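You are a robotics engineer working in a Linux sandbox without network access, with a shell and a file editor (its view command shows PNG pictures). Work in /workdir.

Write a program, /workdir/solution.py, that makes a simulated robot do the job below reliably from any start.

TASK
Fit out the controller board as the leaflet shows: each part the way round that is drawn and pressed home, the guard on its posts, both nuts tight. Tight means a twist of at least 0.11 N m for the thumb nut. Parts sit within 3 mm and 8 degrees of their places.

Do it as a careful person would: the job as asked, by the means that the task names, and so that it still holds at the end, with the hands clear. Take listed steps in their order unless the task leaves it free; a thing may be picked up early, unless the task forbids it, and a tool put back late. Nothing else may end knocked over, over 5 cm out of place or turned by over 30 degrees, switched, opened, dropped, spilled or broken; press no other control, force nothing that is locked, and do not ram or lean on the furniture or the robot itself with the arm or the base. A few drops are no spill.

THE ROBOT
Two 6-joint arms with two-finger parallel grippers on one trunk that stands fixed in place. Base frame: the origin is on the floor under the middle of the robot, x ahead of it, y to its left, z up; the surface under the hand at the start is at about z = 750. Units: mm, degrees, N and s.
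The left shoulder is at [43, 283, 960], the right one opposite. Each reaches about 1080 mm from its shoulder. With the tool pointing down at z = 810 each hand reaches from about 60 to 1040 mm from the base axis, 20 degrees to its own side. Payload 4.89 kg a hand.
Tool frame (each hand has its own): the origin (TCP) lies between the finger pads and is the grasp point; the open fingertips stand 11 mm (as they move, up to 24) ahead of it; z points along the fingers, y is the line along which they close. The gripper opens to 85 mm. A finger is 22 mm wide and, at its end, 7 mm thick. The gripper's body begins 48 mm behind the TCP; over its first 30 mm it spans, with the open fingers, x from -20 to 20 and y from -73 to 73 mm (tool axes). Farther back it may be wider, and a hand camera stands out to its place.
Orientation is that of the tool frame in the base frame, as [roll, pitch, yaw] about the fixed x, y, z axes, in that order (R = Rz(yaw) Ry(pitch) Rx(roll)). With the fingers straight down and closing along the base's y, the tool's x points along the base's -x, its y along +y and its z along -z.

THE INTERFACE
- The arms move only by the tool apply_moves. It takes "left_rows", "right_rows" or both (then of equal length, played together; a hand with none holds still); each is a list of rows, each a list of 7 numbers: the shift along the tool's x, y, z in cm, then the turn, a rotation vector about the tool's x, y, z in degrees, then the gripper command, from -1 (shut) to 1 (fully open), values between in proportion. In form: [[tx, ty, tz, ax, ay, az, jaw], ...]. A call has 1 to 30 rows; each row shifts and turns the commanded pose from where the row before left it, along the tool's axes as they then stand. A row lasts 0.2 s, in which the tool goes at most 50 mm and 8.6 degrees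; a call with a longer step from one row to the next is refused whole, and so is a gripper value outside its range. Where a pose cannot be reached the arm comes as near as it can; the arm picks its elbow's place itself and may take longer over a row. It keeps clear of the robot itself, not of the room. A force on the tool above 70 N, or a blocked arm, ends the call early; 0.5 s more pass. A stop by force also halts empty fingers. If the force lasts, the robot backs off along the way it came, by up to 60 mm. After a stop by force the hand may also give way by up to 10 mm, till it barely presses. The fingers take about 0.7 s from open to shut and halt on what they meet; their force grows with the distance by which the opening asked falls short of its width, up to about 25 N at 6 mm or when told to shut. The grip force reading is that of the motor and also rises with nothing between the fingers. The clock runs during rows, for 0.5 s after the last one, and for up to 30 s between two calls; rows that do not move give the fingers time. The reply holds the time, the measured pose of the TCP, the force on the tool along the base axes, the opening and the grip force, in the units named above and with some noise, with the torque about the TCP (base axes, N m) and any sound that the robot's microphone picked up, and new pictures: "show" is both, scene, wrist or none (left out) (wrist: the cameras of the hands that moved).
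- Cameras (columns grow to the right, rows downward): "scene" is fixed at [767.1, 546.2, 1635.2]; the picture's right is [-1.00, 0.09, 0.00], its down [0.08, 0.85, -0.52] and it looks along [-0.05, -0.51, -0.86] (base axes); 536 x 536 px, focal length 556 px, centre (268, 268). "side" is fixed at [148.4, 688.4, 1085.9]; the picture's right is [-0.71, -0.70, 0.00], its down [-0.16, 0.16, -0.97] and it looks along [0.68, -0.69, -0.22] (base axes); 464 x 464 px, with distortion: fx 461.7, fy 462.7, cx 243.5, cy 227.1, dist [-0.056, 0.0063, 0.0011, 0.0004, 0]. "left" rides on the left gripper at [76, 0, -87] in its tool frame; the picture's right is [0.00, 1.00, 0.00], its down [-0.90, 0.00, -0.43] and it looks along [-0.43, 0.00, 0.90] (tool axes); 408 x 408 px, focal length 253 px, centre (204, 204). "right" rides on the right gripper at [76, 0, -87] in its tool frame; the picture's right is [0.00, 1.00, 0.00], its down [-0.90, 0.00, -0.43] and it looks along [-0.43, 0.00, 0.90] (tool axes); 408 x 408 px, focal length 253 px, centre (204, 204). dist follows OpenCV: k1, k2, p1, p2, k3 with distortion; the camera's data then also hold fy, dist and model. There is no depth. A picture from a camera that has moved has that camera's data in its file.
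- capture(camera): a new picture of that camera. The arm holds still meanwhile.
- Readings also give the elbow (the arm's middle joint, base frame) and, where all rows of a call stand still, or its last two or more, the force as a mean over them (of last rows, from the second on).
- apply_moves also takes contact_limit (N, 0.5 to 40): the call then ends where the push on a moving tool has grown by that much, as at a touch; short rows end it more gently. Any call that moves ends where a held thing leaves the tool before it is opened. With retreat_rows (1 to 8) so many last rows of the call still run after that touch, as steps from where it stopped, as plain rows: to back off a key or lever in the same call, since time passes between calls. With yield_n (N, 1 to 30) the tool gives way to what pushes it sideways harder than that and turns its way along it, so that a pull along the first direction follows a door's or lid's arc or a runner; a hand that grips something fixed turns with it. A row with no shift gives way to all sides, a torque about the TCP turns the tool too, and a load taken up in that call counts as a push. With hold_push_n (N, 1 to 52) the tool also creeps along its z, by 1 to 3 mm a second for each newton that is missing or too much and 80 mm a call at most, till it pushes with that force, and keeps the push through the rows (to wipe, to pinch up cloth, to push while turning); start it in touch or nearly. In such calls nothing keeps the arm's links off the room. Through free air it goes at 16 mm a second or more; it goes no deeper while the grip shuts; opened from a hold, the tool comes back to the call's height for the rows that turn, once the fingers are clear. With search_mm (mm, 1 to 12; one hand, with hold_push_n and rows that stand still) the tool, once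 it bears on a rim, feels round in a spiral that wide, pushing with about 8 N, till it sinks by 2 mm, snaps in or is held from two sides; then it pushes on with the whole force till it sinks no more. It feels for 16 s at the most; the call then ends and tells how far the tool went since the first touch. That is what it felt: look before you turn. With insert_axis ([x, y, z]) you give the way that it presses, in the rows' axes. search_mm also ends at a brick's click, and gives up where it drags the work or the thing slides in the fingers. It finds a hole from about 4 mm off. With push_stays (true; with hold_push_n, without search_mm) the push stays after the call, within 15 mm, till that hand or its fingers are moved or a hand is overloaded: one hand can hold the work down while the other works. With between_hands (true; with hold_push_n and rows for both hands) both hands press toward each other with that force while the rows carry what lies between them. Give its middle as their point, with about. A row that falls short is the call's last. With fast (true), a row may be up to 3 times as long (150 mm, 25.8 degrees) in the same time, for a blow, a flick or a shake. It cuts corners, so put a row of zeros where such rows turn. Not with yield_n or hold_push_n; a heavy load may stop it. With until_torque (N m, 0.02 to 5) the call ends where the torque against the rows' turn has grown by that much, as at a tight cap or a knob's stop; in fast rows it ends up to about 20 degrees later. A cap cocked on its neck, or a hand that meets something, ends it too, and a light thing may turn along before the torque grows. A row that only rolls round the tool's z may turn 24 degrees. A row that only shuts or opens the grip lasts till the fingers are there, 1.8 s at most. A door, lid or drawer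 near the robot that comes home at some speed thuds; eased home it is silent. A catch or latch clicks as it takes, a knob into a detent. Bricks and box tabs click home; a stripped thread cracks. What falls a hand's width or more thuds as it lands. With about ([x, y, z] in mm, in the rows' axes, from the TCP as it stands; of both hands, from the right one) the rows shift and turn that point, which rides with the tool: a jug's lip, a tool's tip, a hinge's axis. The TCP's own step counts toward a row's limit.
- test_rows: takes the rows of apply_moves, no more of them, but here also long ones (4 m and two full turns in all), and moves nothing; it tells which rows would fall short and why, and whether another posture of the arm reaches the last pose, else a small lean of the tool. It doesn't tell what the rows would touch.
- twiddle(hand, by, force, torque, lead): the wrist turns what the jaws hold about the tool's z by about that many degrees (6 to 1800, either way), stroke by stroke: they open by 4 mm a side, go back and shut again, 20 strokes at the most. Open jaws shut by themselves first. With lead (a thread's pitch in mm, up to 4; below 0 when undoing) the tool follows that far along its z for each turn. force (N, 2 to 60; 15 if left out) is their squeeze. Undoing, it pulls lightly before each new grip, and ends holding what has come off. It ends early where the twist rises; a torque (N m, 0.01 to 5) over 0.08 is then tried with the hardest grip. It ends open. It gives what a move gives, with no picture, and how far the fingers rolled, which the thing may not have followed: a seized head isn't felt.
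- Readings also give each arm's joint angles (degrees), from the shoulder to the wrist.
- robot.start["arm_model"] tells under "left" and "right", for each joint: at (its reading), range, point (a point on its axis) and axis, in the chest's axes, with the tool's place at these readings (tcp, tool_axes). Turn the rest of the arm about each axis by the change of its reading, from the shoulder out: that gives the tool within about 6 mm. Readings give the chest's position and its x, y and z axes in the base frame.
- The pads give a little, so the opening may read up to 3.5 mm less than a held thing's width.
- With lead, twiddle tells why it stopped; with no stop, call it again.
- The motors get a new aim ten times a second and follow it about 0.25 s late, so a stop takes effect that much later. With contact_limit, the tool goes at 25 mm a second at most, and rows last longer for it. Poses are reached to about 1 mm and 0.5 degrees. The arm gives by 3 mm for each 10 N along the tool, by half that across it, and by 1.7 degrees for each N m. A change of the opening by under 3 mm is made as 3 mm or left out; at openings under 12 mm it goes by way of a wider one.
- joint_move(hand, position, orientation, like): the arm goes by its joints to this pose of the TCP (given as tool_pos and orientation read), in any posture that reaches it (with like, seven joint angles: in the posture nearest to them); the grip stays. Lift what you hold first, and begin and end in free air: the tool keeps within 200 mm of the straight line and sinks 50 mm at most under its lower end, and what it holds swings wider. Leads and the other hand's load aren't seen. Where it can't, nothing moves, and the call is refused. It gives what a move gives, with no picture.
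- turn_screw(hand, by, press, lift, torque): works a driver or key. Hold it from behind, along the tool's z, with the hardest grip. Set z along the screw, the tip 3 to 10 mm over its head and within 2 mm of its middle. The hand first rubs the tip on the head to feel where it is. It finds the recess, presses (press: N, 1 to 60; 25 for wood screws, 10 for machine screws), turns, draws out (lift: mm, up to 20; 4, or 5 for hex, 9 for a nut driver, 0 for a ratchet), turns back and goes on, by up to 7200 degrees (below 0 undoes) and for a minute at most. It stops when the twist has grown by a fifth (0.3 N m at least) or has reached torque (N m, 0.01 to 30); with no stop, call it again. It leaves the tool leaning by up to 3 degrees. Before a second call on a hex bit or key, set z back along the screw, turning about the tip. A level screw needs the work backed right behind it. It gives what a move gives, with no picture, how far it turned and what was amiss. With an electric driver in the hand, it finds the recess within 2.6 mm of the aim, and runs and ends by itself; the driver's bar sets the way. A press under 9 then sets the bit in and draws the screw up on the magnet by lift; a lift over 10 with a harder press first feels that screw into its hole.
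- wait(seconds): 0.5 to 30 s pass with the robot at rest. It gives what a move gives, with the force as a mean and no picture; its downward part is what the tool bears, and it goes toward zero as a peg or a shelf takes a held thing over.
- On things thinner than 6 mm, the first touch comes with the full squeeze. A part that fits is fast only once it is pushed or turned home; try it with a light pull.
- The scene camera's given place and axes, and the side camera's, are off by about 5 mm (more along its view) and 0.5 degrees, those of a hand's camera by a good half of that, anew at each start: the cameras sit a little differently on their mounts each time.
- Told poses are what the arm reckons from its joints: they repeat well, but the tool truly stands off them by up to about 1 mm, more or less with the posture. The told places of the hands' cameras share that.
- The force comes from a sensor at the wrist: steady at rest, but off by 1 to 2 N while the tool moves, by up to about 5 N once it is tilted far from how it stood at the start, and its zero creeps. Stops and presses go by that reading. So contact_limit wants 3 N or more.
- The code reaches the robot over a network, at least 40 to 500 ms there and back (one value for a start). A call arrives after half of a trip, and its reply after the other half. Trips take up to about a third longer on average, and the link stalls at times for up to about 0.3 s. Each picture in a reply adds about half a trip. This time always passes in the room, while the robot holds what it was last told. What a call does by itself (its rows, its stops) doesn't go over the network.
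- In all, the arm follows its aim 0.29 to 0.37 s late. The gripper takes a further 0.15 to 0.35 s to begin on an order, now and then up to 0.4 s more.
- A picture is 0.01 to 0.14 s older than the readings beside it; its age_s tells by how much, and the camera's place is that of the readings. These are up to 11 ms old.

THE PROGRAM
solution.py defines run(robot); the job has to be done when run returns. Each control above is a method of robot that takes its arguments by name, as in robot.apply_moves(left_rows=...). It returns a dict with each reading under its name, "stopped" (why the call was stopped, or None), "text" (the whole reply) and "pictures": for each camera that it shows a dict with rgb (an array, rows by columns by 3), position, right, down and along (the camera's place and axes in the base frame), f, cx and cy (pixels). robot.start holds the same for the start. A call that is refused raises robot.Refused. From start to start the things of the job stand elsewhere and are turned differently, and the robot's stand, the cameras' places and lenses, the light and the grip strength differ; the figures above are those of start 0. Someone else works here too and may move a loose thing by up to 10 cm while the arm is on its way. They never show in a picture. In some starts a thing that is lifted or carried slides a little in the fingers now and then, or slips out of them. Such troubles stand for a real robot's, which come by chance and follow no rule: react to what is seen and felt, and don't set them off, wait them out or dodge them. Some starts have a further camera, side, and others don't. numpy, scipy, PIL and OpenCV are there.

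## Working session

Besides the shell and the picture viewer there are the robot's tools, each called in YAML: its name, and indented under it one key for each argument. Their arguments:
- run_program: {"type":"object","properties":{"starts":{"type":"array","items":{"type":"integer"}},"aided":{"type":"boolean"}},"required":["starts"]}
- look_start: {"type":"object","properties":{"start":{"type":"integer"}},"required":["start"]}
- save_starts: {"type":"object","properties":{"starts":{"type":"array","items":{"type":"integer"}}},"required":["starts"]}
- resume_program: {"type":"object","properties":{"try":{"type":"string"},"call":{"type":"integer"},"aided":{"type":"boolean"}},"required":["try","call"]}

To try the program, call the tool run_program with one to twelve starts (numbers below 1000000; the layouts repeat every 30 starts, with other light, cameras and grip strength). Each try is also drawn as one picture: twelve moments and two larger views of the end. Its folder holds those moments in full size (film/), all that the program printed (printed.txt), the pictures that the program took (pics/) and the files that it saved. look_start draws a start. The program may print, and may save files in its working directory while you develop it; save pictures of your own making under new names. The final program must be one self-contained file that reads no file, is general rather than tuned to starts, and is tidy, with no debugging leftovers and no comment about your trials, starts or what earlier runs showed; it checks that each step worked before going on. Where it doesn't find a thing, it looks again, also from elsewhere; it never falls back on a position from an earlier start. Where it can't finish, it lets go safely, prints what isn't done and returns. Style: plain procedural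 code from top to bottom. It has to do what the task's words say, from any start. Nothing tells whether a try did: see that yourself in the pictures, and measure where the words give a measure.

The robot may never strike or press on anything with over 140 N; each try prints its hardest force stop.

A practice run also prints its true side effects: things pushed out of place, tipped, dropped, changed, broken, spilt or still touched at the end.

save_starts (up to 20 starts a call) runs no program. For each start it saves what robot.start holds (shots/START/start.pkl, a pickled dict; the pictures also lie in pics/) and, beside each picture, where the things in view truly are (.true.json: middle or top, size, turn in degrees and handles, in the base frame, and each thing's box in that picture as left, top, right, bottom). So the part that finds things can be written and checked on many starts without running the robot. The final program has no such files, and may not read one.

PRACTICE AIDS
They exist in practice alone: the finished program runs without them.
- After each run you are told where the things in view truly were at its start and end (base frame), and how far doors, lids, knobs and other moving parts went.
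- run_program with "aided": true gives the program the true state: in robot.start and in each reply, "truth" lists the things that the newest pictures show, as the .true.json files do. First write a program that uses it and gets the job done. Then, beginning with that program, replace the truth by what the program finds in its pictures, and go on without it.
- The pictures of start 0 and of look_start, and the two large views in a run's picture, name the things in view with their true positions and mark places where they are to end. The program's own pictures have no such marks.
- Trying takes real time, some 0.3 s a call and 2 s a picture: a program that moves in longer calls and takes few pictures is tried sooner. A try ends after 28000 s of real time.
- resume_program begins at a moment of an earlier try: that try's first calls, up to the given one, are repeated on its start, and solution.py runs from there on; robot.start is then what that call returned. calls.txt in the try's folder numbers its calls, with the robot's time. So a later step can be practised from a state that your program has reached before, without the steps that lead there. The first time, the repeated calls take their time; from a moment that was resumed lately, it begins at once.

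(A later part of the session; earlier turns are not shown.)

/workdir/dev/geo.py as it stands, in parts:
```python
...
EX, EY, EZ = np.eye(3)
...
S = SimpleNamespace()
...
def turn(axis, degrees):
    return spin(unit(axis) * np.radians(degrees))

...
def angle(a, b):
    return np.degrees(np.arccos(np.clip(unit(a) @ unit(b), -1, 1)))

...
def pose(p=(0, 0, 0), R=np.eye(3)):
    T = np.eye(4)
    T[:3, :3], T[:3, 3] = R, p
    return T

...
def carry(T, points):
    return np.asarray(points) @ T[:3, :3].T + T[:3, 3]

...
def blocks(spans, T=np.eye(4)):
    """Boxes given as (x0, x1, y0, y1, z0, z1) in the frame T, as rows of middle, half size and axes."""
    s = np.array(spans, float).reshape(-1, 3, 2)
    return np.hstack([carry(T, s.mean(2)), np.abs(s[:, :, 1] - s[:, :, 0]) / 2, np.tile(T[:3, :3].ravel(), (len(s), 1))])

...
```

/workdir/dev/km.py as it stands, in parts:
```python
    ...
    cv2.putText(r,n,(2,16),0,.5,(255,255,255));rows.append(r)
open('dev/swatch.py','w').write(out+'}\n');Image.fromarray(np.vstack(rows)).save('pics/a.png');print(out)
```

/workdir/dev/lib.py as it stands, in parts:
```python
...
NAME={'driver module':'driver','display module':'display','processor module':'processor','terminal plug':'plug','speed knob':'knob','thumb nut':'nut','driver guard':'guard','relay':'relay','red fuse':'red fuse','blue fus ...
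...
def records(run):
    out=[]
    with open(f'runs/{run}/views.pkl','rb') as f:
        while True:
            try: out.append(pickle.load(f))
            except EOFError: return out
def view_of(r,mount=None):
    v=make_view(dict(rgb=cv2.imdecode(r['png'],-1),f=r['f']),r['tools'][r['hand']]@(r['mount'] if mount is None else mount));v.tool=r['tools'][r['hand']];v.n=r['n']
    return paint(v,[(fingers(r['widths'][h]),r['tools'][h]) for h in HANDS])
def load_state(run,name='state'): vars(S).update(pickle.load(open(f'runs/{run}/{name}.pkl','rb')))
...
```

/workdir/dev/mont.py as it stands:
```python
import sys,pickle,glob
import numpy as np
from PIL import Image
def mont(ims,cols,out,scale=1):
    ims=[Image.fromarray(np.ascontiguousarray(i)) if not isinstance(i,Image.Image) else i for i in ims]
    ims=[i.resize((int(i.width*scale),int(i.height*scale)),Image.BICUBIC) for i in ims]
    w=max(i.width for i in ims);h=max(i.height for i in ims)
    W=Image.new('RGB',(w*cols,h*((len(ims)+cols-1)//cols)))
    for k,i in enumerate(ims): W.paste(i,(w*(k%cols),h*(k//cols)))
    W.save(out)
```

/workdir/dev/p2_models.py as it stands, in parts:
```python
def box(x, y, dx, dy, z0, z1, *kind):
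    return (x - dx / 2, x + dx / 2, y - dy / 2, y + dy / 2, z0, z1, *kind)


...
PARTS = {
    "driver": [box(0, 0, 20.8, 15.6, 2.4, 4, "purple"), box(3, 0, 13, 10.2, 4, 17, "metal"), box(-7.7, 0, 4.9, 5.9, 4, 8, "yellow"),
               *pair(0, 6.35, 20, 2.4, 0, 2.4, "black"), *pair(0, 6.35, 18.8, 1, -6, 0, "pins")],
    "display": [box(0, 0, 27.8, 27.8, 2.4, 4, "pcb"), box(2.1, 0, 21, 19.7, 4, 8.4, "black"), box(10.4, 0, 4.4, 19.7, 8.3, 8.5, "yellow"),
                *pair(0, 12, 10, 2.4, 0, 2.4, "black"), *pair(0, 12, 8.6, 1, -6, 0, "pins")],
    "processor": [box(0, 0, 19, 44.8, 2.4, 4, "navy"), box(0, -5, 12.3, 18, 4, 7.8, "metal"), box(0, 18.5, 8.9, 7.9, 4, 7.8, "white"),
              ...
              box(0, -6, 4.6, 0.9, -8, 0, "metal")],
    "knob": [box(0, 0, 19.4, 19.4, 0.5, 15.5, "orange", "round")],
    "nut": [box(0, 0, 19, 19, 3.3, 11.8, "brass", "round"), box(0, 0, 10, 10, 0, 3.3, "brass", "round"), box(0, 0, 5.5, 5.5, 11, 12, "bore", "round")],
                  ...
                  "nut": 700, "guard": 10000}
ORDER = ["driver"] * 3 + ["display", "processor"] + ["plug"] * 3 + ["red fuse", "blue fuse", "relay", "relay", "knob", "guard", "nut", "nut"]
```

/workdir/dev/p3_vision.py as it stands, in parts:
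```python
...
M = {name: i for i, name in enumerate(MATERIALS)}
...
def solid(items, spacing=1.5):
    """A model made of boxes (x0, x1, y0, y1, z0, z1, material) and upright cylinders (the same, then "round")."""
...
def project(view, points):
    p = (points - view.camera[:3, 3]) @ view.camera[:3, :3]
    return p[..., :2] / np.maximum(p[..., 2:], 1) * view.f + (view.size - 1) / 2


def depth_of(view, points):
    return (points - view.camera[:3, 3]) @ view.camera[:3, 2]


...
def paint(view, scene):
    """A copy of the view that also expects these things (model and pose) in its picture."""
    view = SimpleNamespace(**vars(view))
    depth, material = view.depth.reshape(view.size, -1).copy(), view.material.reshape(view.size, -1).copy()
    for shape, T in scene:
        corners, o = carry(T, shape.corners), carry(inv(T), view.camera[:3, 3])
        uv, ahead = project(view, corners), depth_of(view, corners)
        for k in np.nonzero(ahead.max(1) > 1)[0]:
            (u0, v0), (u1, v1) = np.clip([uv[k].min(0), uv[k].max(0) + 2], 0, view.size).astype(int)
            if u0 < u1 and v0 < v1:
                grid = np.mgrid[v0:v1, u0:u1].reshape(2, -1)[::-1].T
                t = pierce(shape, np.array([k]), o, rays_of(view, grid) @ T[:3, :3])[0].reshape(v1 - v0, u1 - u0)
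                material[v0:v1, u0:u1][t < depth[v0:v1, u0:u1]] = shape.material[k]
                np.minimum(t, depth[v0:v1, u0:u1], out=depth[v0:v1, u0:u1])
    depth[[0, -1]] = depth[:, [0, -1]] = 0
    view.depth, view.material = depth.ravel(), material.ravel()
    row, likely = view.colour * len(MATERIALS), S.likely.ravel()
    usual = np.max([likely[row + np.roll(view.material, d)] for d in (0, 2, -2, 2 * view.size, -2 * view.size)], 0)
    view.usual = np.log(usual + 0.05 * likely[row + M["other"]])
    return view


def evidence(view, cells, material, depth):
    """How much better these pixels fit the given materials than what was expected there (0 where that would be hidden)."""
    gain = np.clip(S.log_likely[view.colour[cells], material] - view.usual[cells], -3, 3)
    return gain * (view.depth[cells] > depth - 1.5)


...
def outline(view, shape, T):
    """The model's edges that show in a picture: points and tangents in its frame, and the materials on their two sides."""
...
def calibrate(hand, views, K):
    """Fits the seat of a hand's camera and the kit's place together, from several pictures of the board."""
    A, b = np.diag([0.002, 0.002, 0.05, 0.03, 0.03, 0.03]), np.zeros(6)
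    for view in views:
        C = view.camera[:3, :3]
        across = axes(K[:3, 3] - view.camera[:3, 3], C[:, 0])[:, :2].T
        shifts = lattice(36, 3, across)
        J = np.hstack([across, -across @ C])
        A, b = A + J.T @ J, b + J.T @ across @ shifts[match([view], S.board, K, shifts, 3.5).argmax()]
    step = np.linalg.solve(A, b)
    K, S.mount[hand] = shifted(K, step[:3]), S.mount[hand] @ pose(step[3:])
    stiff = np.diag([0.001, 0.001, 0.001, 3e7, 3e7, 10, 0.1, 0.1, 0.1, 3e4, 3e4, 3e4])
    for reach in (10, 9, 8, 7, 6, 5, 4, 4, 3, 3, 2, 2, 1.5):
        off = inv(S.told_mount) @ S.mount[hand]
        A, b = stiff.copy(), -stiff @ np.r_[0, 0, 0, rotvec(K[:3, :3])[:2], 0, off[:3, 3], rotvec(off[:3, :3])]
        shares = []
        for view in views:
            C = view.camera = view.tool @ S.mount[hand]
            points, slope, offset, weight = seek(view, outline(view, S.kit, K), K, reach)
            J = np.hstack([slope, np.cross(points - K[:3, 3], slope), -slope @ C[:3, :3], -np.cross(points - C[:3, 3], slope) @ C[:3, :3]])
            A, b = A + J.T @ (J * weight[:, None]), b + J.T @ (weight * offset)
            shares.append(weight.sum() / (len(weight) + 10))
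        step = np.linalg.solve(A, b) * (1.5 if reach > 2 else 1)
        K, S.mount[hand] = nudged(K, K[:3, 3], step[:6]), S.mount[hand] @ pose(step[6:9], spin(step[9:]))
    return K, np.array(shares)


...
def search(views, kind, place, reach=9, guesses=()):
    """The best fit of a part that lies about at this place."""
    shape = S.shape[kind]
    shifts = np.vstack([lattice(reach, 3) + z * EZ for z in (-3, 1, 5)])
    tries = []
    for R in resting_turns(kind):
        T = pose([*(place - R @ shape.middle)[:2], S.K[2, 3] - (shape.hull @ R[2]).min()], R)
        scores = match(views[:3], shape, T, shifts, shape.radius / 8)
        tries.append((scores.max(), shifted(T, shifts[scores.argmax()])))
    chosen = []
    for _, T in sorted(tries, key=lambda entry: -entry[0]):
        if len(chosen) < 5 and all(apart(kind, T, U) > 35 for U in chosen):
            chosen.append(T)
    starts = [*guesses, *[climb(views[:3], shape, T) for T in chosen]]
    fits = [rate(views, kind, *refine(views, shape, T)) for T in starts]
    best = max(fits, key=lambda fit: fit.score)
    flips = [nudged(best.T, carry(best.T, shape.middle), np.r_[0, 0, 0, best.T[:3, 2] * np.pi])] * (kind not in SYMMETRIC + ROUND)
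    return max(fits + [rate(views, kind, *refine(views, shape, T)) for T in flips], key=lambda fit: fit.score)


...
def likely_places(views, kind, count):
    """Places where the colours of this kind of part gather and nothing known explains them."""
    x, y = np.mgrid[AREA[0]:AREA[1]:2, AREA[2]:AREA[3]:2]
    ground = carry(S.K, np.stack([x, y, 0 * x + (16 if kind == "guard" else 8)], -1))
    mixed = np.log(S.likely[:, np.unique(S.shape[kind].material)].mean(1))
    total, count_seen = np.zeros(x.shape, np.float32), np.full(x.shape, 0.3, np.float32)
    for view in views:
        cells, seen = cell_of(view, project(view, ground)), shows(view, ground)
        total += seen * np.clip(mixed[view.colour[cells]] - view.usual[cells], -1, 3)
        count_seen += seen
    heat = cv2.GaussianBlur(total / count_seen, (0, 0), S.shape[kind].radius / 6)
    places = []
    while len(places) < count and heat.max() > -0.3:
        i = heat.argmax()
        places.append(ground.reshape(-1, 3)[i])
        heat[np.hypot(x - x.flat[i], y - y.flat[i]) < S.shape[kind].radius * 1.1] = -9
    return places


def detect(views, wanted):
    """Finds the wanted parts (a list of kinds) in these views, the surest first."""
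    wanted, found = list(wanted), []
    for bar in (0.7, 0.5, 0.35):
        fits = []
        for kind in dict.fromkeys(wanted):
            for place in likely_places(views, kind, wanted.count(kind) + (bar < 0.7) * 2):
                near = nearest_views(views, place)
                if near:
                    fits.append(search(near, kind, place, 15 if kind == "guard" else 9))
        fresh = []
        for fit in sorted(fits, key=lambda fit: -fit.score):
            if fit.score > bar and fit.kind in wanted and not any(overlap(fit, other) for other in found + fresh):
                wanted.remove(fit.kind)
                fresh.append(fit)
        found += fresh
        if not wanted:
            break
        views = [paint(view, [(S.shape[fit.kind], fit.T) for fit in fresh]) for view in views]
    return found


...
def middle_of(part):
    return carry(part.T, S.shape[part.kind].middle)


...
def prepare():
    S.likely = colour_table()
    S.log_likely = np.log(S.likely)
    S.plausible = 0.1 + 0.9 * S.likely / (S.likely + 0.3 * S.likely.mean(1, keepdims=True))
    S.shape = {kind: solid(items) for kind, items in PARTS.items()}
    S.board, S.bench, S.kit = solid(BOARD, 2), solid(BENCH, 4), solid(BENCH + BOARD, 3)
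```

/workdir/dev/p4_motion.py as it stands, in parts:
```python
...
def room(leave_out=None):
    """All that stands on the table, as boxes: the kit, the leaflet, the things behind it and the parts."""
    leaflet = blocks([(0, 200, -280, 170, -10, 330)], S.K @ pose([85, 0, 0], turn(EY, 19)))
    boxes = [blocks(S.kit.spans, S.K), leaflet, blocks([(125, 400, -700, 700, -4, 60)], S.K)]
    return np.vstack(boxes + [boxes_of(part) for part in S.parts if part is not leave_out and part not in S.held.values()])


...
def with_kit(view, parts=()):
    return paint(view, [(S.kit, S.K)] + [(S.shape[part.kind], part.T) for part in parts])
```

run_program:
  starts: [0,1,4,6,7,10,22,26]
  aided: true

```text
start 0: the program ran to its end; ended at 100 s after 28 calls; force stops 0; side effects: none; picture: runs/008_start0/film.png
truly, at the start (base frame, mm): driver guard middle [815.0, -175.0, 768.0], turned 0.0 degrees; processor module middle [714.0, 240.0, 761.0], turned -64.0 degrees; display module middle [700.0, 300.0, 760.0], turned 61.0 degrees; driver module middle [717.0, -29.0, 761.0], turned 35.0 degrees; driver module middle [751.0, 324.0, 761.0], turned 137.0 degrees; driver module middle [829.0, 372.0, 764.0], turned 24.0 degrees; terminal plug middle [885.0, 370.0, 760.0], turned -6.0 degrees; terminal plug middle [711.0, 345.0, 760.0], turned -155.0 degrees; terminal plug middle [767.0, 371.0, 760.0], turned -121.0 degrees; red fuse middle [886.0, -125.0, 757.0], turned 28.0 degrees; blue fuse middle [794.0, -126.0, 757.0], turned 20.0 degrees; relay middle [864.0, -45.0, 762.0], turned -127.0 degrees; relay middle [888.0, -229.0, 760.0], turned 86.0 degrees; speed knob middle [835.0, -130.0, 762.0], turned 116.0 degrees; thumb nut middle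 [809.0, 244.0, 760.0], turned -47.0 degrees; thumb nut middle [723.0, 156.0, 760.0], turned -15.0 degrees
truly, at the end (base frame, mm): driver guard middle [815.0, -175.0, 768.0], turned 0.0 degrees; processor module middle [714.0, 240.0, 761.0], turned -64.0 degrees; display module middle [700.0, 300.0, 760.0], turned 61.0 degrees; driver module middle [717.0, -29.0, 761.0], turned 35.0 degrees; driver module middle [751.0, 324.0, 761.0], turned 137.0 degrees; driver module middle [829.0, 372.0, 764.0], turned 24.0 degrees; terminal plug middle [885.0, 370.0, 760.0], turned -6.0 degrees; terminal plug middle [711.0, 345.0, 760.0], turned -155.0 degrees; terminal plug middle [767.0, 371.0, 760.0], turned -121.0 degrees; red fuse middle [886.0, -125.0, 757.0], turned 28.0 degrees; blue fuse middle [794.0, -126.0, 757.0], turned 20.0 degrees; relay middle [864.0, -45.0, 762.0], turned -127.0 degrees; relay middle [888.0, -229.0, 760.0], turned 86.0 degrees; speed knob middle [835.0, -130.0, 762.0], turned 116.0 degrees; thumb nut middle [809.0, 244.0, 760.0], turned -47.0 degrees; thumb nut middle [723.0, 156.0, 760.0], turned -15.0 degrees

start 1: the program ran to its end; ended at 94 s after 28 calls; force stops 0; side effects: none; picture: runs/008_start1/film.png
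truly, at the start (base frame, mm): driver guard middle [815.0, -225.0, 768.0], turned 0.0 degrees; processor module middle [697.0, 214.0, 761.0], turned 27.0 degrees; display module middle [712.0, 290.0, 761.0], turned 77.0 degrees; driver module middle [702.0, 359.0, 761.0], turned 55.0 degrees; driver module middle [824.0, 382.0, 757.0], turned -174.0 degrees; driver module middle [869.0, 383.0, 757.0], turned 170.0 degrees; terminal plug middle [894.0, 300.0, 760.0], turned 32.0 degrees; terminal plug middle [765.0, 312.0, 760.0], turned 87.0 degrees; terminal plug middle [881.0, 243.0, 760.0], turned -179.0 degrees; red fuse middle [723.0, -44.0, 757.0], turned 13.0 degrees; blue fuse middle [760.0, -266.0, 757.0], turned -96.0 degrees; relay middle [816.0, -270.0, 762.0], turned -46.0 degrees; relay middle [788.0, -157.0, 762.0], turned 159.0 degrees; speed knob middle [697.0, -197.0, 761.0], turned -42.0 degrees; thumb nut middle [701.0, 69.0, 760.0], turned -175.0 degrees; thumb nut middle [708.0, 10.0, 760.0], turned 39.0 degrees
truly, at the end (base frame, mm): driver guard middle [815.0, -225.0, 768.0], turned 0.0 degrees; processor module middle [697.0, 214.0, 761.0], turned 27.0 degrees; display module middle [712.0, 290.0, 761.0], turned 77.0 degrees; driver module middle [702.0, 359.0, 761.0], turned 55.0 degrees; driver module middle [824.0, 382.0, 757.0], turned -174.0 degrees; driver module middle [869.0, 383.0, 757.0], turned 170.0 degrees; terminal plug middle [894.0, 300.0, 760.0], turned 32.0 degrees; terminal plug middle [765.0, 312.0, 760.0], turned 87.0 degrees; terminal plug middle [881.0, 243.0, 760.0], turned -179.0 degrees; red fuse middle [723.0, -44.0, 757.0], turned 13.0 degrees; blue fuse middle [760.0, -266.0, 757.0], turned -96.0 degrees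; relay middle [816.0, -270.0, 762.0], turned -46.0 degrees; relay middle [788.0, -157.0, 762.0], turned 159.0 degrees; speed knob middle [697.0, -197.0, 761.0], turned -42.0 degrees; thumb nut middle [701.0, 69.0, 760.0], turned -175.0 degrees; thumb nut middle [708.0, 10.0, 760.0], turned 39.0 degrees

start 4: the program ran to its end; ended at 102 s after 28 calls; force stops 0; side effects: none; picture: runs/008_start4/film.png
truly, at the start (base frame, mm): driver guard middle [815.0, -275.0, 768.0], turned 0.0 degrees; processor module middle [703.0, 165.0, 761.0], turned 161.0 degrees; display module middle [860.0, 262.0, 762.0], turned 162.0 degrees; driver module middle [686.0, 68.0, 757.0], turned -65.0 degrees; driver module middle [708.0, 331.0, 758.0], turned 148.0 degrees; driver module middle [696.0, 108.0, 761.0], turned -171.0 degrees; terminal plug middle [794.0, 311.0, 760.0], turned -4.0 degrees; terminal plug middle [883.0, 211.0, 760.0], turned -119.0 degrees; terminal plug middle [838.0, 176.0, 760.0], turned -93.0 degrees; red fuse middle [780.0, -319.0, 757.0], turned -89.0 degrees; blue fuse middle [705.0, -113.0, 757.0], turned 155.0 degrees; relay middle [738.0, -328.0, 761.0], turned 53.0 degrees; relay middle [828.0, -316.0, 762.0], turned -58.0 degrees; speed knob middle [896.0, -328.0, 760.0], turned 127.0 degrees; thumb nut middle [753.0, 310.0, 760.0], turned -75.0 degrees; thumb nut middle [788.0, -216.0, 760.0], turned -173.0 degrees
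truly, at the end (base frame, mm): driver guard middle [815.0, -275.0, 768.0], turned 0.0 degrees; processor module middle [703.0, 165.0, 761.0], turned 161.0 degrees; display module middle [860.0, 262.0, 762.0], turned 162.0 degrees; driver module middle [686.0, 68.0, 757.0], turned -65.0 degrees; driver module middle [708.0, 331.0, 758.0], turned 148.0 degrees; driver module middle [696.0, 108.0, 761.0], turned -171.0 degrees; terminal plug middle [794.0, 311.0, 760.0], turned -4.0 degrees; terminal plug middle [883.0, 211.0, 760.0], turned -119.0 degrees; terminal plug middle [838.0, 176.0, 760.0], turned -93.0 degrees; red fuse middle [780.0, -319.0, 757.0], turned -89.0 degrees; blue fuse middle [705.0, -113.0, 757.0], turned 155.0 degrees; relay middle [738.0, -328.0, 761.0], turned 53.0 degrees; relay middle [828.0, -316.0, 762.0], turned -58.0 degrees; speed knob middle [896.0, -328.0, 760.0], turned 127.0 degrees; thumb nut middle [753.0, 310.0, 760.0], turned -75.0 degrees; thumb nut middle [788.0, -216.0, 760.0], turned -173.0 degrees

start 6: the program ran to its end; ended at 99 s after 28 calls; force stops 0; side effects: none; picture: runs/008_start6/film.png
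truly, at the start (base frame, mm): driver guard middle [715.0, -125.0, 768.0], turned 0.0 degrees; processor module middle [654.0, 308.0, 761.0], turned 173.0 degrees; display module middle [642.0, 479.0, 759.0], turned -73.0 degrees; driver module middle [614.0, 416.0, 761.0], turned 87.0 degrees; driver module middle [790.0, 401.0, 761.0], turned -166.0 degrees; driver module middle [807.0, 347.0, 760.0], turned -44.0 degrees; terminal plug middle [738.0, 381.0, 760.0], turned -88.0 degrees; terminal plug middle [809.0, 437.0, 759.0], turned 137.0 degrees; terminal plug middle [614.0, 248.0, 760.0], turned -112.0 degrees; red fuse middle [742.0, -3.0, 757.0], turned 28.0 degrees; blue fuse middle [581.0, 203.0, 753.0], turned -94.0 degrees; relay middle [619.0, 105.0, 762.0], turned -10.0 degrees; relay middle [732.0, -45.0, 762.0], turned 20.0 degrees; speed knob middle [622.0, 65.0, 762.0], turned -90.0 degrees; thumb nut middle [593.0, 478.0, 756.0], turned 35.0 degrees; thumb nut middle [616.0, 8.0, 760.0], turned -94.0 degrees
truly, at the end (base frame, mm): driver guard middle [715.0, -125.0, 768.0], turned 0.0 degrees; processor module middle [654.0, 308.0, 761.0], turned 173.0 degrees; display module middle [642.0, 479.0, 759.0], turned -73.0 degrees; driver module middle [614.0, 416.0, 761.0], turned 87.0 degrees; driver module middle [790.0, 401.0, 761.0], turned -166.0 degrees; driver module middle [807.0, 347.0, 760.0], turned -44.0 degrees; terminal plug middle [738.0, 381.0, 760.0], turned -88.0 degrees; terminal plug middle [809.0, 437.0, 759.0], turned 137.0 degrees; terminal plug middle [614.0, 248.0, 760.0], turned -112.0 degrees; red fuse middle [742.0, -3.0, 757.0], turned 28.0 degrees; blue fuse middle [581.0, 203.0, 753.0], turned -94.0 degrees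; relay middle [619.0, 105.0, 762.0], turned -10.0 degrees; relay middle [732.0, -45.0, 762.0], turned 20.0 degrees; speed knob middle [622.0, 65.0, 762.0], turned -90.0 degrees; thumb nut middle [593.0, 478.0, 756.0], turned 35.0 degrees; thumb nut middle [616.0, 8.0, 760.0], turned -94.0 degrees

start 7: the program ran to its end; ended at 102 s after 28 calls; force stops 0; side effects: none; picture: runs/008_start7/film.png
truly, at the start (base frame, mm): driver guard middle [865.0, -325.0, 768.0], turned 0.0 degrees; processor module middle [792.0, 140.0, 766.0], turned 0.0 degrees; display module middle [819.0, 230.0, 762.0], turned 119.0 degrees; driver module middle [854.0, 125.0, 771.0], turned -90.0 degrees; driver module middle [961.0, 270.0, 757.0], turned -43.0 degrees; driver module middle [778.0, 258.0, 761.0], turned 85.0 degrees; terminal plug middle [948.0, 162.0, 760.0], turned -4.0 degrees; terminal plug middle [757.0, 184.0, 760.0], turned -92.0 degrees; terminal plug middle [936.0, 92.0, 760.0], turned -163.0 degrees; red fuse middle [879.0, -231.0, 757.0], turned -2.0 degrees; blue fuse middle [828.0, -212.0, 757.0], turned -3.0 degrees; relay middle [898.0, -279.0, 762.0], turned -112.0 degrees; relay middle [769.0, 97.0, 762.0], turned 8.0 degrees; speed knob middle [781.0, -201.0, 762.0], turned -25.0 degrees; thumb nut middle [937.0, 256.0, 760.0], turned -158.0 degrees; thumb nut middle [741.0, -158.0, 756.0], turned -91.0 degrees
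truly, at the end (base frame, mm): driver guard middle [865.0, -325.0, 768.0], turned 0.0 degrees; processor module middle [792.0, 140.0, 766.0], turned 0.0 degrees; display module middle [819.0, 230.0, 762.0], turned 119.0 degrees; driver module middle [854.0, 125.0, 771.0], turned -90.0 degrees; driver module middle [961.0, 270.0, 757.0], turned -43.0 degrees; driver module middle [778.0, 258.0, 761.0], turned 85.0 degrees; terminal plug middle [948.0, 162.0, 760.0], turned -4.0 degrees; terminal plug middle [757.0, 184.0, 760.0], turned -92.0 degrees; terminal plug middle [936.0, 92.0, 760.0], turned -163.0 degrees; red fuse middle [879.0, -231.0, 757.0], turned -2.0 degrees; blue fuse middle [828.0, -212.0, 757.0], turned -3.0 degrees; relay middle [898.0, -279.0, 762.0], turned -112.0 degrees; relay middle [769.0, 97.0, 762.0], turned 8.0 degrees; speed knob middle [781.0, -201.0, 762.0], turned -25.0 degrees; thumb nut middle [937.0, 256.0, 760.0], turned -158.0 degrees; thumb nut middle [741.0, -158.0, 756.0], turned -91.0 degrees

start 10: the program ran to its end; ended at 110 s after 28 calls; force stops 0; side effects: none; picture: runs/008_start10/film.png
truly, at the start (base frame, mm): driver guard middle [815.0, -325.0, 768.0], turned 0.0 degrees; processor module middle [665.0, 147.0, 757.0], turned 112.0 degrees; display module middle [704.0, 256.0, 759.0], turned 143.0 degrees; driver module middle [741.0, 109.0, 761.0], turned -94.0 degrees; driver module middle [824.0, 216.0, 765.0], turned -14.0 degrees; driver module middle [812.0, 284.0, 758.0], turned 97.0 degrees; terminal plug middle [852.0, 281.0, 756.0], turned 90.0 degrees; terminal plug middle [706.0, -14.0, 760.0], turned 133.0 degrees; terminal plug middle [864.0, 235.0, 769.0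], turned -90.0 degrees; red fuse middle [791.0, -362.0, 757.0], turned -7.0 degrees; blue fuse middle [718.0, -103.0, 757.0], turned -12.0 degrees; relay middle [781.0, -436.0, 758.0], turned 79.0 degrees; relay middle [779.0, -254.0, 762.0], turned -98.0 degrees; speed knob middle [848.0, -282.0, 762.0], turned 30.0 degrees; thumb nut middle [691.0, 88.0, 756.0], turned 174.0 degrees; thumb nut middle [728.0, -191.0, 760.0], turned 6.0 degrees
truly, at the end (base frame, mm): driver guard middle [815.0, -325.0, 768.0], turned 0.0 degrees; processor module middle [665.0, 147.0, 757.0], turned 112.0 degrees; display module middle [704.0, 256.0, 759.0], turned 143.0 degrees; driver module middle [741.0, 109.0, 761.0], turned -94.0 degrees; driver module middle [824.0, 216.0, 765.0], turned -14.0 degrees; driver module middle [812.0, 284.0, 758.0], turned 97.0 degrees; terminal plug middle [852.0, 281.0, 756.0], turned 90.0 degrees; terminal plug middle [706.0, -14.0, 760.0], turned 133.0 degrees; terminal plug middle [864.0, 235.0, 769.0], turned -90.0 degrees; red fuse middle [791.0, -362.0, 757.0], turned -7.0 degrees; blue fuse middle [718.0, -103.0, 757.0], turned -12.0 degrees; relay middle [781.0, -436.0, 758.0], turned 79.0 degrees; relay middle [779.0, -254.0, 762.0], turned -98.0 degrees; speed knob middle [848.0, -282.0, 762.0], turned 30.0 degrees; thumb nut middle [691.0, 88.0, 756.0], turned 174.0 degrees; thumb nut middle [728.0, -191.0, 760.0], turned 6.0 degrees

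start 22: the program ran to its end; ended at 101 s after 28 calls; force stops 0; side effects: none; picture: runs/008_start22/film.png
truly, at the start (base frame, mm): driver guard middle [765.0, -125.0, 768.0], turned 0.0 degrees; processor module middle [730.0, 508.0, 757.0], turned 176.0 degrees; display module middle [830.0, 453.0, 762.0], turned 91.0 degrees; driver module middle [852.0, 412.0, 759.0], turned 0.0 degrees; driver module middle [642.0, 477.0, 757.0], turned 158.0 degrees; driver module middle [728.0, 424.0, 761.0], turned 111.0 degrees; terminal plug middle [718.0, 368.0, 760.0], turned -1.0 degrees; terminal plug middle [785.0, 402.0, 760.0], turned 104.0 degrees; terminal plug middle [638.0, 362.0, 757.0], turned 163.0 degrees; red fuse middle [681.0, 16.0, 757.0], turned -10.0 degrees; blue fuse middle [706.0, -174.0, 756.0], turned -90.0 degrees; relay middle [773.0, -69.0, 762.0], turned 147.0 degrees; relay middle [666.0, 289.0, 762.0], turned -91.0 degrees; speed knob middle [645.0, 91.0, 761.0], turned -117.0 degrees; thumb nut middle [668.0, 237.0, 760.0], turned 56.0 degrees; thumb nut middle [643.0, -47.0, 756.0], turned -99.0 degrees
truly, at the end (base frame, mm): driver guard middle [765.0, -125.0, 768.0], turned 0.0 degrees; processor module middle [730.0, 508.0, 757.0], turned 176.0 degrees; display module middle [830.0, 453.0, 762.0], turned 91.0 degrees; driver module middle [852.0, 412.0, 759.0], turned 0.0 degrees; driver module middle [642.0, 477.0, 757.0], turned 158.0 degrees; driver module middle [728.0, 424.0, 761.0], turned 111.0 degrees; terminal plug middle [718.0, 368.0, 760.0], turned -1.0 degrees; terminal plug middle [785.0, 402.0, 760.0], turned 104.0 degrees; terminal plug middle [638.0, 362.0, 757.0], turned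 163.0 degrees; red fuse middle [681.0, 16.0, 757.0], turned -10.0 degrees; blue fuse middle [706.0, -174.0, 756.0], turned -90.0 degrees; relay middle [773.0, -69.0, 762.0], turned 147.0 degrees; relay middle [666.0, 289.0, 762.0], turned -91.0 degrees; speed knob middle [645.0, 91.0, 761.0], turned -117.0 degrees; thumb nut middle [668.0, 237.0, 760.0], turned 56.0 degrees; thumb nut middle [643.0, -47.0, 756.0], turned -99.0 degrees

start 26: the program ran to its end; ended at 106 s after 28 calls; force stops 0; side effects: none; picture: runs/008_start26/film.png
truly, at the start (base frame, mm): driver guard middle [865.0, -225.0, 768.0], turned 0.0 degrees; processor module middle [784.0, 372.0, 761.0], turned -42.0 degrees; display module middle [811.0, 249.0, 766.0], turned -45.0 degrees; driver module middle [940.0, 312.0, 761.0], turned -36.0 degrees; driver module middle [756.0, 247.0, 761.0], turned 78.0 degrees; driver module middle [764.0, 202.0, 761.0], turned -129.0 degrees; terminal plug middle [881.0, 292.0, 760.0], turned -171.0 degrees; terminal plug middle [744.0, 153.0, 759.0], turned 42.0 degrees; terminal plug middle [843.0, 362.0, 760.0], turned -19.0 degrees; red fuse middle [881.0, -174.0, 757.0], turned 21.0 degrees; blue fuse middle [761.0, -179.0, 757.0], turned 7.0 degrees; relay middle [828.0, -144.0, 762.0], turned 20.0 degrees; relay middle [753.0, -68.0, 762.0], turned -135.0 degrees; speed knob middle [923.0, -167.0, 762.0], turned 112.0 degrees; thumb nut middle [763.0, -10.0, 760.0], turned -83.0 degrees; thumb nut middle [814.0, 304.0, 760.0], turned -98.0 degrees
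truly, at the end (base frame, mm): driver guard middle [865.0, -225.0, 768.0], turned 0.0 degrees; processor module middle [784.0, 372.0, 761.0], turned -42.0 degrees; display module middle [811.0, 249.0, 766.0], turned -45.0 degrees; driver module middle [940.0, 312.0, 761.0], turned -36.0 degrees; driver module middle [756.0, 247.0, 761.0], turned 78.0 degrees; driver module middle [764.0, 202.0, 761.0], turned -129.0 degrees; terminal plug middle [881.0, 292.0, 760.0], turned -171.0 degrees; terminal plug middle [744.0, 153.0, 759.0], turned 42.0 degrees; terminal plug middle [843.0, 362.0, 760.0], turned -19.0 degrees; red fuse middle [881.0, -174.0, 757.0], turned 21.0 degrees; blue fuse middle [761.0, -179.0, 757.0], turned 7.0 degrees; relay middle [828.0, -144.0, 762.0], turned 20.0 degrees; relay middle [753.0, -68.0, 762.0], turned -135.0 degrees; speed knob middle [923.0, -167.0, 762.0], turned 112.0 degrees; thumb nut middle [763.0, -10.0, 760.0], turned -83.0 degrees; thumb nut middle [814.0, 304.0, 760.0], turned -98.0 degrees
```

```bash
cd /workdir; export OMP_NUM_THREADS=1; head -4 runs/008_start7/log.txt; cat > dev/cmp.py <<'E'
exec(open('dev/lib.py').read())
def truth(s): return json.load(open(f'shots/{s%30}/pics/000_scene.true.json'))['things']
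def compare(s,parts):
    T=truth(s);bad=[];errs=[]
    for t in T:
        c=[p for p in parts if p.kind==NAME[t['name']]]
        p=min(c,key=lambda p:np.linalg.norm(middle_of(p)-t['centre'])) if c else None
        if p is None: bad.append((t['name'],'missing'));continue
        e=np.linalg.norm(middle_of(p)-t['centre']);dt=angle(p.T[:3,2],EZ)-t['tilt']
        if e>2.2 or abs(dt)>6: bad.append((p.kind,t['centre'],t['tilt'],round(e,1),round(dt),round(p.score,2)))
        else: errs.append((round(p.score,2),p.kind))
    print(s,'lowest',[(float(a),b) for a,b in sorted(errs)[:3]],'BAD',[tuple(float(x) if isinstance(x,np.floating) else x for x in b) for b in bad])
if __name__=='__main__':
  for d in sorted(glob.glob(f'runs/{sys.argv[1]}_*')):
    s=int(d.split('start')[1]);load_state(d[5:]);compare(s,S.parts)
E
python dev/cmp.py 008
```

```text
    0.0 kit [864. -56. 754.] [0. 0. 0.]
   28.8 right [870.67 -50.4  754.45] [ 0.01 -0.   -0.17] [-2.41  2.41  2.41] 27.78032398223877 4.8691163280000005
   62.2 left [869.89 -50.09 753.7 ] [-0.01  0.01 -0.06] [ 0.64 -1.32  8.42] 62.858051776885986 8.270781461999999
  101.6 surveyed 160.54586505889893 39.316985264
0 lowest [(0.91, 'display'), (0.98, 'relay'), (0.99, 'plug')] BAD [('guard', [815.0, -175.0, 768.0], 0, 290.7, 31, 0.46), ('processor', [714.0, 240.0, 761.0], 0, 414.4, 11, 1.1), ('driver', [717.0, -29.0, 761.0], 103, 354.1, -2, 1.12), ('red fuse', [886.0, -125.0, 757.0], 90, 0.8, -7, 1.07), ('relay', [864.0, -45.0, 762.0], 90, 184.9, -1, 0.98)]
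1 lowest [(0.75, 'nut'), (0.87, 'relay'), (0.96, 'relay')] BAD [('guard', [815.0, -225.0, 768.0], 0, 409.5, 35, 0.56), ('processor', [697.0, 214.0, 761.0], 11, 447.3, -7, 1.15), ('display', [712.0, 290.0, 761.0], 0, 461.8, 135, 0.73), ('driver', [702.0, 359.0, 761.0], 103, 583.2, -47, 0.55), ('driver', [824.0, 382.0, 757.0], 103, 606.1, -45, 0.57), ('driver', [869.0, 383.0, 757.0], 103, 605.0, -20, 0.57), ('knob', [697.0, -197.0, 761.0], 24, 53.6, 99, 0.49), ('nut', [701.0, 69.0, 760.0], 0, 0.7, 9, 0.5)]
10 lowest [(0.98, 'display'), (1.01, 'driver'), (1.01, 'plug')] BAD [('guard', [815.0, -325.0, 768.0], 0, 397.0, 29, 0.55), ('processor', [665.0, 147.0, 757.0], 180, 480.9, -170, 1.2), ('driver', [812.0, 284.0, 758.0], 103, 70.2, 1, 1.08), ('blue fuse', 'missing'), ('relay', [779.0, -254.0, 762.0], 90, 168.7, 28, 0.38), ('knob', [848.0, -282.0, 762.0], 0, 1.2, 179, 1.32), ('nut', [691.0, 88.0, 756.0], 4, 281.6, -3, 1.06)]
22 lowest [(0.94, 'plug'), (1.04, 'red fuse'), (1.07, 'driver')] BAD [('driver guard', 'missing'), ('processor', [730.0, 508.0, 757.0], 180, 639.4, -169, 1.0), ('display', [830.0, 453.0, 762.0], 31, 486.3, 86, 0.98), ('driver', [852.0, 412.0, 759.0], 81, 125.2, 22, 1.11), ('blue fuse', [706.0, -174.0, 756.0], 99, 685.4, -32, 0.72), ('relay', [773.0, -69.0, 762.0], 90, 287.9, -6, 0.62), ('relay', [666.0, 289.0, 762.0], 90, 238.9, -11, 0.66), ('knob', [645.0, 91.0, 761.0], 20, 1.7, 79, 0.39), ('nut', [643.0, -47.0, 756.0], 5, 97.2, 133, 0.39)]
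26 lowest [(0.73, 'relay'), (0.74, 'driver'), (0.76, 'relay')] BAD [('driver guard', 'missing'), ('processor', [784.0, 372.0, 761.0], 13, 594.4, -8, 1.18), ('display', [811.0, 249.0, 766.0], 0, 401.4, 140, 0.81), ('plug', [744.0, 153.0, 759.0], 80, 1.4, 16, 0.47), ('blue fuse', 'missing'), ('knob', [923.0, -167.0, 762.0], 0, 1.4, 179, 1.27)]
4 lowest [(0.9, 'plug'), (0.92, 'relay'), (0.95, 'plug')] BAD [('guard', [815.0, -275.0, 768.0], 0, 317.7, 19, 0.42), ('processor', [703.0, 165.0, 761.0], 0, 253.0, 13, 0.9), ('display', [860.0, 262.0, 762.0], 30, 402.3, 90, 0.94), ('driver', [686.0, 68.0, 757.0], 103, 41.1, -2, 0.96), ('driver', [708.0, 331.0, 758.0], 85, 223.5, 16, 0.96), ('blue fuse', [705.0, -113.0, 757.0], 90, 281.5, -8, 0.47), ('speed knob', 'missing'), ('nut', [753.0, 310.0, 760.0], 0, 0.9, 7, 1.12)]
6 lowest [(0.93, 'red fuse'), (0.99, 'display'), (1.03, 'plug')] BAD [('guard', [715.0, -125.0, 768.0], 0, 197.8, 1, 0.47), ('processor', [654.0, 308.0, 761.0], 0, 449.9, 24, 0.88), ('driver', [614.0, 416.0, 761.0], 103, 205.1, -3, 1.2), ('driver', [790.0, 401.0, 761.0], 103, 56.0, -3, 1.2), ('blue fuse', 'missing'), ('relay', [619.0, 105.0, 762.0], 90, 254.1, -5, 0.58), ('relay', [732.0, -45.0, 762.0], 90, 302.6, -5, 0.58), ('knob', [622.0, 65.0, 762.0], 0, 0.9, 177, 1.09), ('nut', [593.0, 478.0, 756.0], 0, 1.7, 18, 0.42), ('nut', [616.0, 8.0, 760.0], 0, 1.2, 11, 0.88)]
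7 lowest [(0.54, 'nut'), (0.85, 'nut'), (0.92, 'display')] BAD [('guard', [865.0, -325.0, 768.0], 0, 365.8, 62, 0.45), ('processor', [792.0, 140.0, 766.0], 0, 471.0, 5, 0.8), ('driver', [854.0, 125.0, 771.0], 0, 154.3, 99, 0.95), ('red fuse', [879.0, -231.0, 757.0], 90, 0.5, -8, 1.0), ('blue fuse', [828.0, -212.0, 757.0], 90, 0.5, -7, 0.93), ('relay', [898.0, -279.0, 762.0], 90, 210.0, 5, 0.55), ('relay', [769.0, 97.0, 762.0], 90, 2.3, -10, 0.57), ('knob', [781.0, -201.0, 762.0], 0, 0.4, 179, 1.27)]
```

```bash
cd /workdir; export OMP_NUM_THREADS=1; cat > dev/sv.py <<'E'
exec(open('dev/lib.py').read())
def overlay(v,parts,s=1):
    im=cv2.resize(v.rgb,None,fx=s,fy=s,interpolation=cv2.INTER_CUBIC);im=(255*(im/255.)**.75).astype('u1')
    for p in parts:
        if depth_of(v,middle_of(p))<20: continue
        e=outline(v,S.shape[p.kind],p.T)
        for u,w in (project(v,carry(p.T,e.points))+.5)*s: im[min(int(w),len(im)-1),min(int(u),len(im)-1)]=(255,0,255)
        u,w=project(v,middle_of(p))*s;cv2.putText(im,'%s %.2f'%(p.kind[:5],getattr(p,'score',0)),(int(u)-20,int(w)-16*int(s)),0,.4,(255,255,0))
    return im
if __name__=='__main__':
    run=sys.argv[1];load_state(run)
    V=[view_of(r) for r in records(run) if r['tag']=='survey']
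    mont([overlay(v,S.parts)[:300] for v in V],4,'pics/a.png')
E
python dev/sv.py 008_start0
```

```text
(no output)
```

View /workdir/pics/a.png

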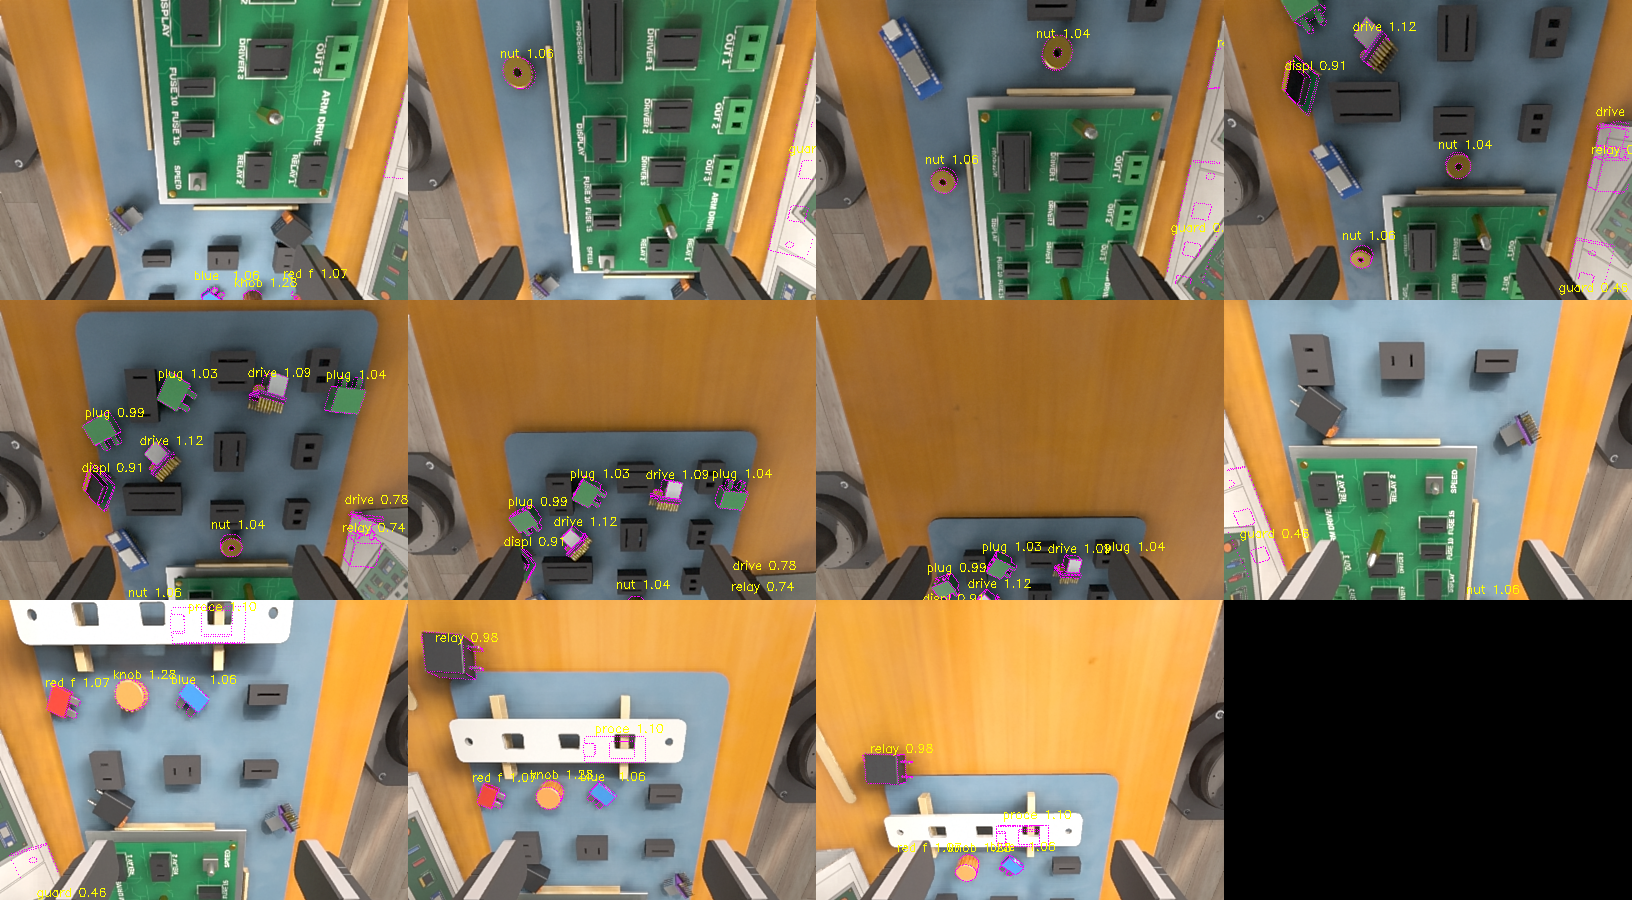

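```bash
cd /workdir; export OMP_NUM_THREADS=1; python - <<'E'
s=open('dev/p3_vision.py').read()
s=s.replace('''np.log(usual + 0.05 * likely[row + M["other"]])''','''np.log(usual + 0.07 * S.likeliest[view.colour])''')
s=s.replace('''    S.log_likely = np.log(S.likely)
''','''    S.log_likely, S.likeliest = np.log(S.likely), S.likely.max(1)
''')
s=s.replace('''np.clip(S.log_likely[view.colour[cells], material] - view.usual[cells], -3, 3)''','''np.maximum(S.log_likely[view.colour[cells], material] - view.usual[cells], -2.5)''')
s=s.replace('''    mixed = np.log(S.likely[:, np.unique(S.shape[kind].material)].mean(1))
''','''    mixed = S.log_likely[:, S.shape[kind].material[0]]
''')
s=s.replace('np.clip(mixed[view.colour[cells]] - view.usual[cells], -1, 3)','np.maximum(mixed[view.colour[cells]] - view.usual[cells], 0)')
s=s.replace('heat.max() > -0.3','heat.max() > 0.03')
s=s.replace('''    for bar in (0.7, 0.5, 0.35):
        fits = []
        for kind in dict.fromkeys(wanted):
            for place in likely_places(views, kind, wanted.count(kind) + (bar < 0.7) * 2):''','''    for bar, extra, kinds in ((0.5, 0, ["guard"]), (0.7, 0, PARTS), (0.55, 1, PARTS), (0.35, 3, PARTS)):
        fits = []
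        for kind in [kind for kind in kinds if kind in wanted]:
            for place in likely_places(views, kind, wanted.count(kind) + extra):''')
s=s.replace('''    heat = cv2.GaussianBlur(total / count_seen, (0, 0), S.shape[kind].radius / 6)''','''    heat = cv2.GaussianBlur(total / count_seen, (0, 0), S.shape[kind].radius / (3.5 if kind == "guard" else 5))''')
s=s.replace('''        T = pose([*(place - R @ shape.middle)[:2], S.K[2, 3] - (shape.hull @ R[2]).min()], R)''','''        T = pose([*(place - R @ shape.middle)[:2], S.K[2, 3] - (shape.hull @ R[2]).min() + 8 * (kind == "guard")], R)''')
open('dev/p3_vision.py','w').write(s)
s=open('dev/p2_models.py').read()
s=s.replace('"knob": [box(0, 0, 19.4, 19.4, 0.5, 15.5, "orange", "round")]','"knob": [box(0, 0, 19.4, 19.4, 0.5, 15.5, "orange", "round"), box(0, 0, 6, 6, 0.3, 1, "bore", "round")]')
s=s.replace('ORDER = [','LEAFLET = pose([85, 0, 0], turn(EY, 19))\nORDER = [')
open('dev/p2_models.py','w').write(s)
s=open('dev/p4_motion.py').read()
s=s.replace('''    leaflet = blocks([(0, 200, -280, 170, -10, 330)], S.K @ pose([85, 0, 0], turn(EY, 19)))
    boxes = [blocks(S.kit.spans, S.K), leaflet,''','''    boxes = [blocks(S.kit.spans, S.K), blocks(S.leaflet.spans, S.K @ LEAFLET),''')
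s=s.replace('[(S.kit, S.K)] + [','[(S.kit, S.K), (S.leaflet, S.K @ LEAFLET)] + [')
open('dev/p4_motion.py','w').write(s)
open('dev/p3_vision.py','a').write('''    S.leaflet = solid([(0, 200, -280, 170, -10, 330, "pad")], 200)
''')
E
cat > dev/det.py <<'E'
exec(open('dev/lib.py').read());exec(open('dev/cmp.py').read().split('\n',1)[1].split("if __name__")[0])
for run in sys.argv[1:]:
    run=run.replace('runs/','');load_state(run);s=int(run.split('start')[1]);t0=time.time()
    V=[with_kit(view_of(r)) for r in records(run) if r['tag']=='survey']
    S.parts=detect(V,ORDER)
    for p in S.parts: p.fitted=False
    compare(s,S.parts);pickle.dump({k: getattr(S, k) for k in ('K', 'mount', 'told_mount', 'parts', 'held', 'jaw')}, open(f'runs/{run}/state.pkl', 'wb'))
    print('   ',round(time.time()-t0),' '.join('%s %.2f/%.2f'%(p.kind[:3],2*p.score-p.share/.4,p.share) for p in S.parts),flush=True)
E
ls -d runs/008* | xargs -P2 -n4 python dev/det.py
```

```text
0 lowest [(0.48, 'driver'), (0.72, 'display'), (0.8, 'driver')] BAD [('processor', [714.0, 240.0, 761.0], 0, 2.3, 12, 0.81), ('red fuse', [886.0, -125.0, 757.0], 90, 0.7, -8, 0.97), ('relay', [864.0, -45.0, 762.0], 90, 0.3, -7, 0.65)]
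    20 gua 0.90/0.29 kno 1.05/0.45 blu 0.93/0.40 red 1.02/0.36 plu 1.01/0.36 plu 0.95/0.38 nut 0.87/0.40 nut 0.93/0.35 plu 0.87/0.37 dri 0.94/0.30 rel 0.91/0.29 pro 0.96/0.26 dri 0.87/0.29 dis 0.64/0.32 rel 0.68/0.25 dri 0.43/0.21
26 lowest [(0.5, 'driver'), (0.54, 'display'), (0.56, 'driver')] BAD [('relay', [828.0, -144.0, 762.0], 90, 2.5, -5, 0.7)]
    26 gua 0.96/0.41 pro 1.57/0.35 blu 1.05/0.50 kno 1.04/0.46 red 0.97/0.39 nut 0.88/0.38 plu 0.92/0.33 plu 0.82/0.31 nut 0.66/0.37 rel 0.51/0.38 rel 0.57/0.33 dri 0.72/0.24 plu 0.53/0.28 dri 0.51/0.24 dis 0.41/0.27 dri 0.52/0.19
4 lowest [(0.7, 'driver'), (0.7, 'driver'), (0.7, 'driver')] BAD [('speed knob', 'missing'), ('nut', [753.0, 310.0, 760.0], 0, 0.7, 6, 0.96)]
    18 nut 0.82/0.49 plu 0.93/0.43 nut 0.97/0.38 red 1.02/0.36 plu 0.94/0.31 pro 0.99/0.27 plu 0.81/0.33 blu 0.76/0.35 rel 0.83/0.32 rel 0.77/0.32 dri 0.63/0.31 dri 0.65/0.30 dri 0.70/0.28 gua 0.83/0.34 dis 0.77/0.35
1 lowest [(0.52, 'driver'), (0.66, 'driver'), (0.7, 'relay')] BAD [('knob', [697.0, -197.0, 761.0], 24, 8.4, -6, 0.4), ('nut', [701.0, 69.0, 760.0], 0, 60.1, 6, 0.55), ('nut', [708.0, 10.0, 760.0], 0, 0.9, 6, 0.55)]
    26 gua 1.01/0.36 plu 1.03/0.47 plu 0.94/0.46 blu 0.97/0.40 plu 0.90/0.42 rel 0.82/0.36 red 0.97/0.30 pro 0.90/0.32 dri 0.66/0.33 rel 0.61/0.32 dis 0.69/0.40 dri 0.42/0.36 nut 0.33/0.31 dri 0.34/0.28 kno 0.36/0.17
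10 lowest [(0.67, 'driver'), (0.74, 'driver'), (0.74, 'driver')] BAD [('nut', [691.0, 88.0, 756.0], 4, 209.8, 116, 0.36)]
    19 gua 0.95/0.43 kno 0.93/0.48 rel 0.95/0.46 plu 0.92/0.46 red 1.04/0.40 plu 0.86/0.42 plu 0.76/0.44 blu 0.81/0.41 nut 0.78/0.42 pro 1.13/0.27 rel 0.53/0.43 dri 0.74/0.30 dis 0.80/0.30 dri 0.68/0.32 dri 0.76/0.23 nut 0.07/0.26
6 lowest [(0.49, 'driver'), (0.69, 'nut'), (0.71, 'display')] BAD [('driver', [790.0, 401.0, 761.0], 103, 2.5, 1, 0.61), ('relay', [619.0, 105.0, 762.0], 90, 225.3, 0, 0.46), ('relay', [732.0, -45.0, 762.0], 90, 408.5, 0, 0.46), ('nut', [593.0, 478.0, 756.0], 0, 1.7, 8, 0.44)]
    30 plu 0.80/0.48 plu 0.93/0.40 plu 0.94/0.38 dri 0.93/0.37 kno 1.02/0.32 red 0.94/0.29 blu 0.54/0.37 gua 0.80/0.29 dis 0.53/0.35 nut 0.61/0.31 dri 0.47/0.30 pro 0.71/0.33 rel 0.59/0.16 dri 0.41/0.23 rel 0.58/0.14 nut 0.21/0.27
22 lowest [(0.47, 'nut'), (0.69, 'relay'), (0.69, 'relay')] BAD [('blue fuse', [706.0, -174.0, 756.0], 99, 0.5, -9, 1.12), ('knob', [645.0, 91.0, 761.0], 20, 399.7, 39, 0.36)]
    25 gua 0.83/0.38 pro 1.74/0.25 plu 1.00/0.52 blu 1.04/0.48 plu 0.92/0.49 nut 0.89/0.42 red 0.94/0.36 dri 0.85/0.36 plu 0.73/0.36 dri 0.95/0.25 dis 0.48/0.39 dri 0.57/0.33 rel 0.55/0.33 rel 0.58/0.31 nut 0.15/0.32 kno 0.03/0.27
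7 lowest [(0.42, 'driver'), (0.48, 'nut'), (0.5, 'relay')] BAD [('red fuse', [879.0, -231.0, 757.0], 90, 0.5, -8, 0.89), ('blue fuse', [828.0, -212.0, 757.0], 90, 0.6, -7, 0.86), ('relay', [898.0, -279.0, 762.0], 90, 219.9, -4, 0.5)]
    35 kno 1.02/0.47 plu 1.03/0.37 pro 1.17/0.25 red 0.94/0.34 plu 0.84/0.37 plu 0.83/0.36 blu 0.80/0.37 nut 0.82/0.31 dis 0.68/0.28 dri 0.77/0.24 dri 0.57/0.25 gua 0.70/0.37 rel 0.38/0.25 rel 0.70/0.12 nut 0.17/0.31 dri 0.15/0.28
```

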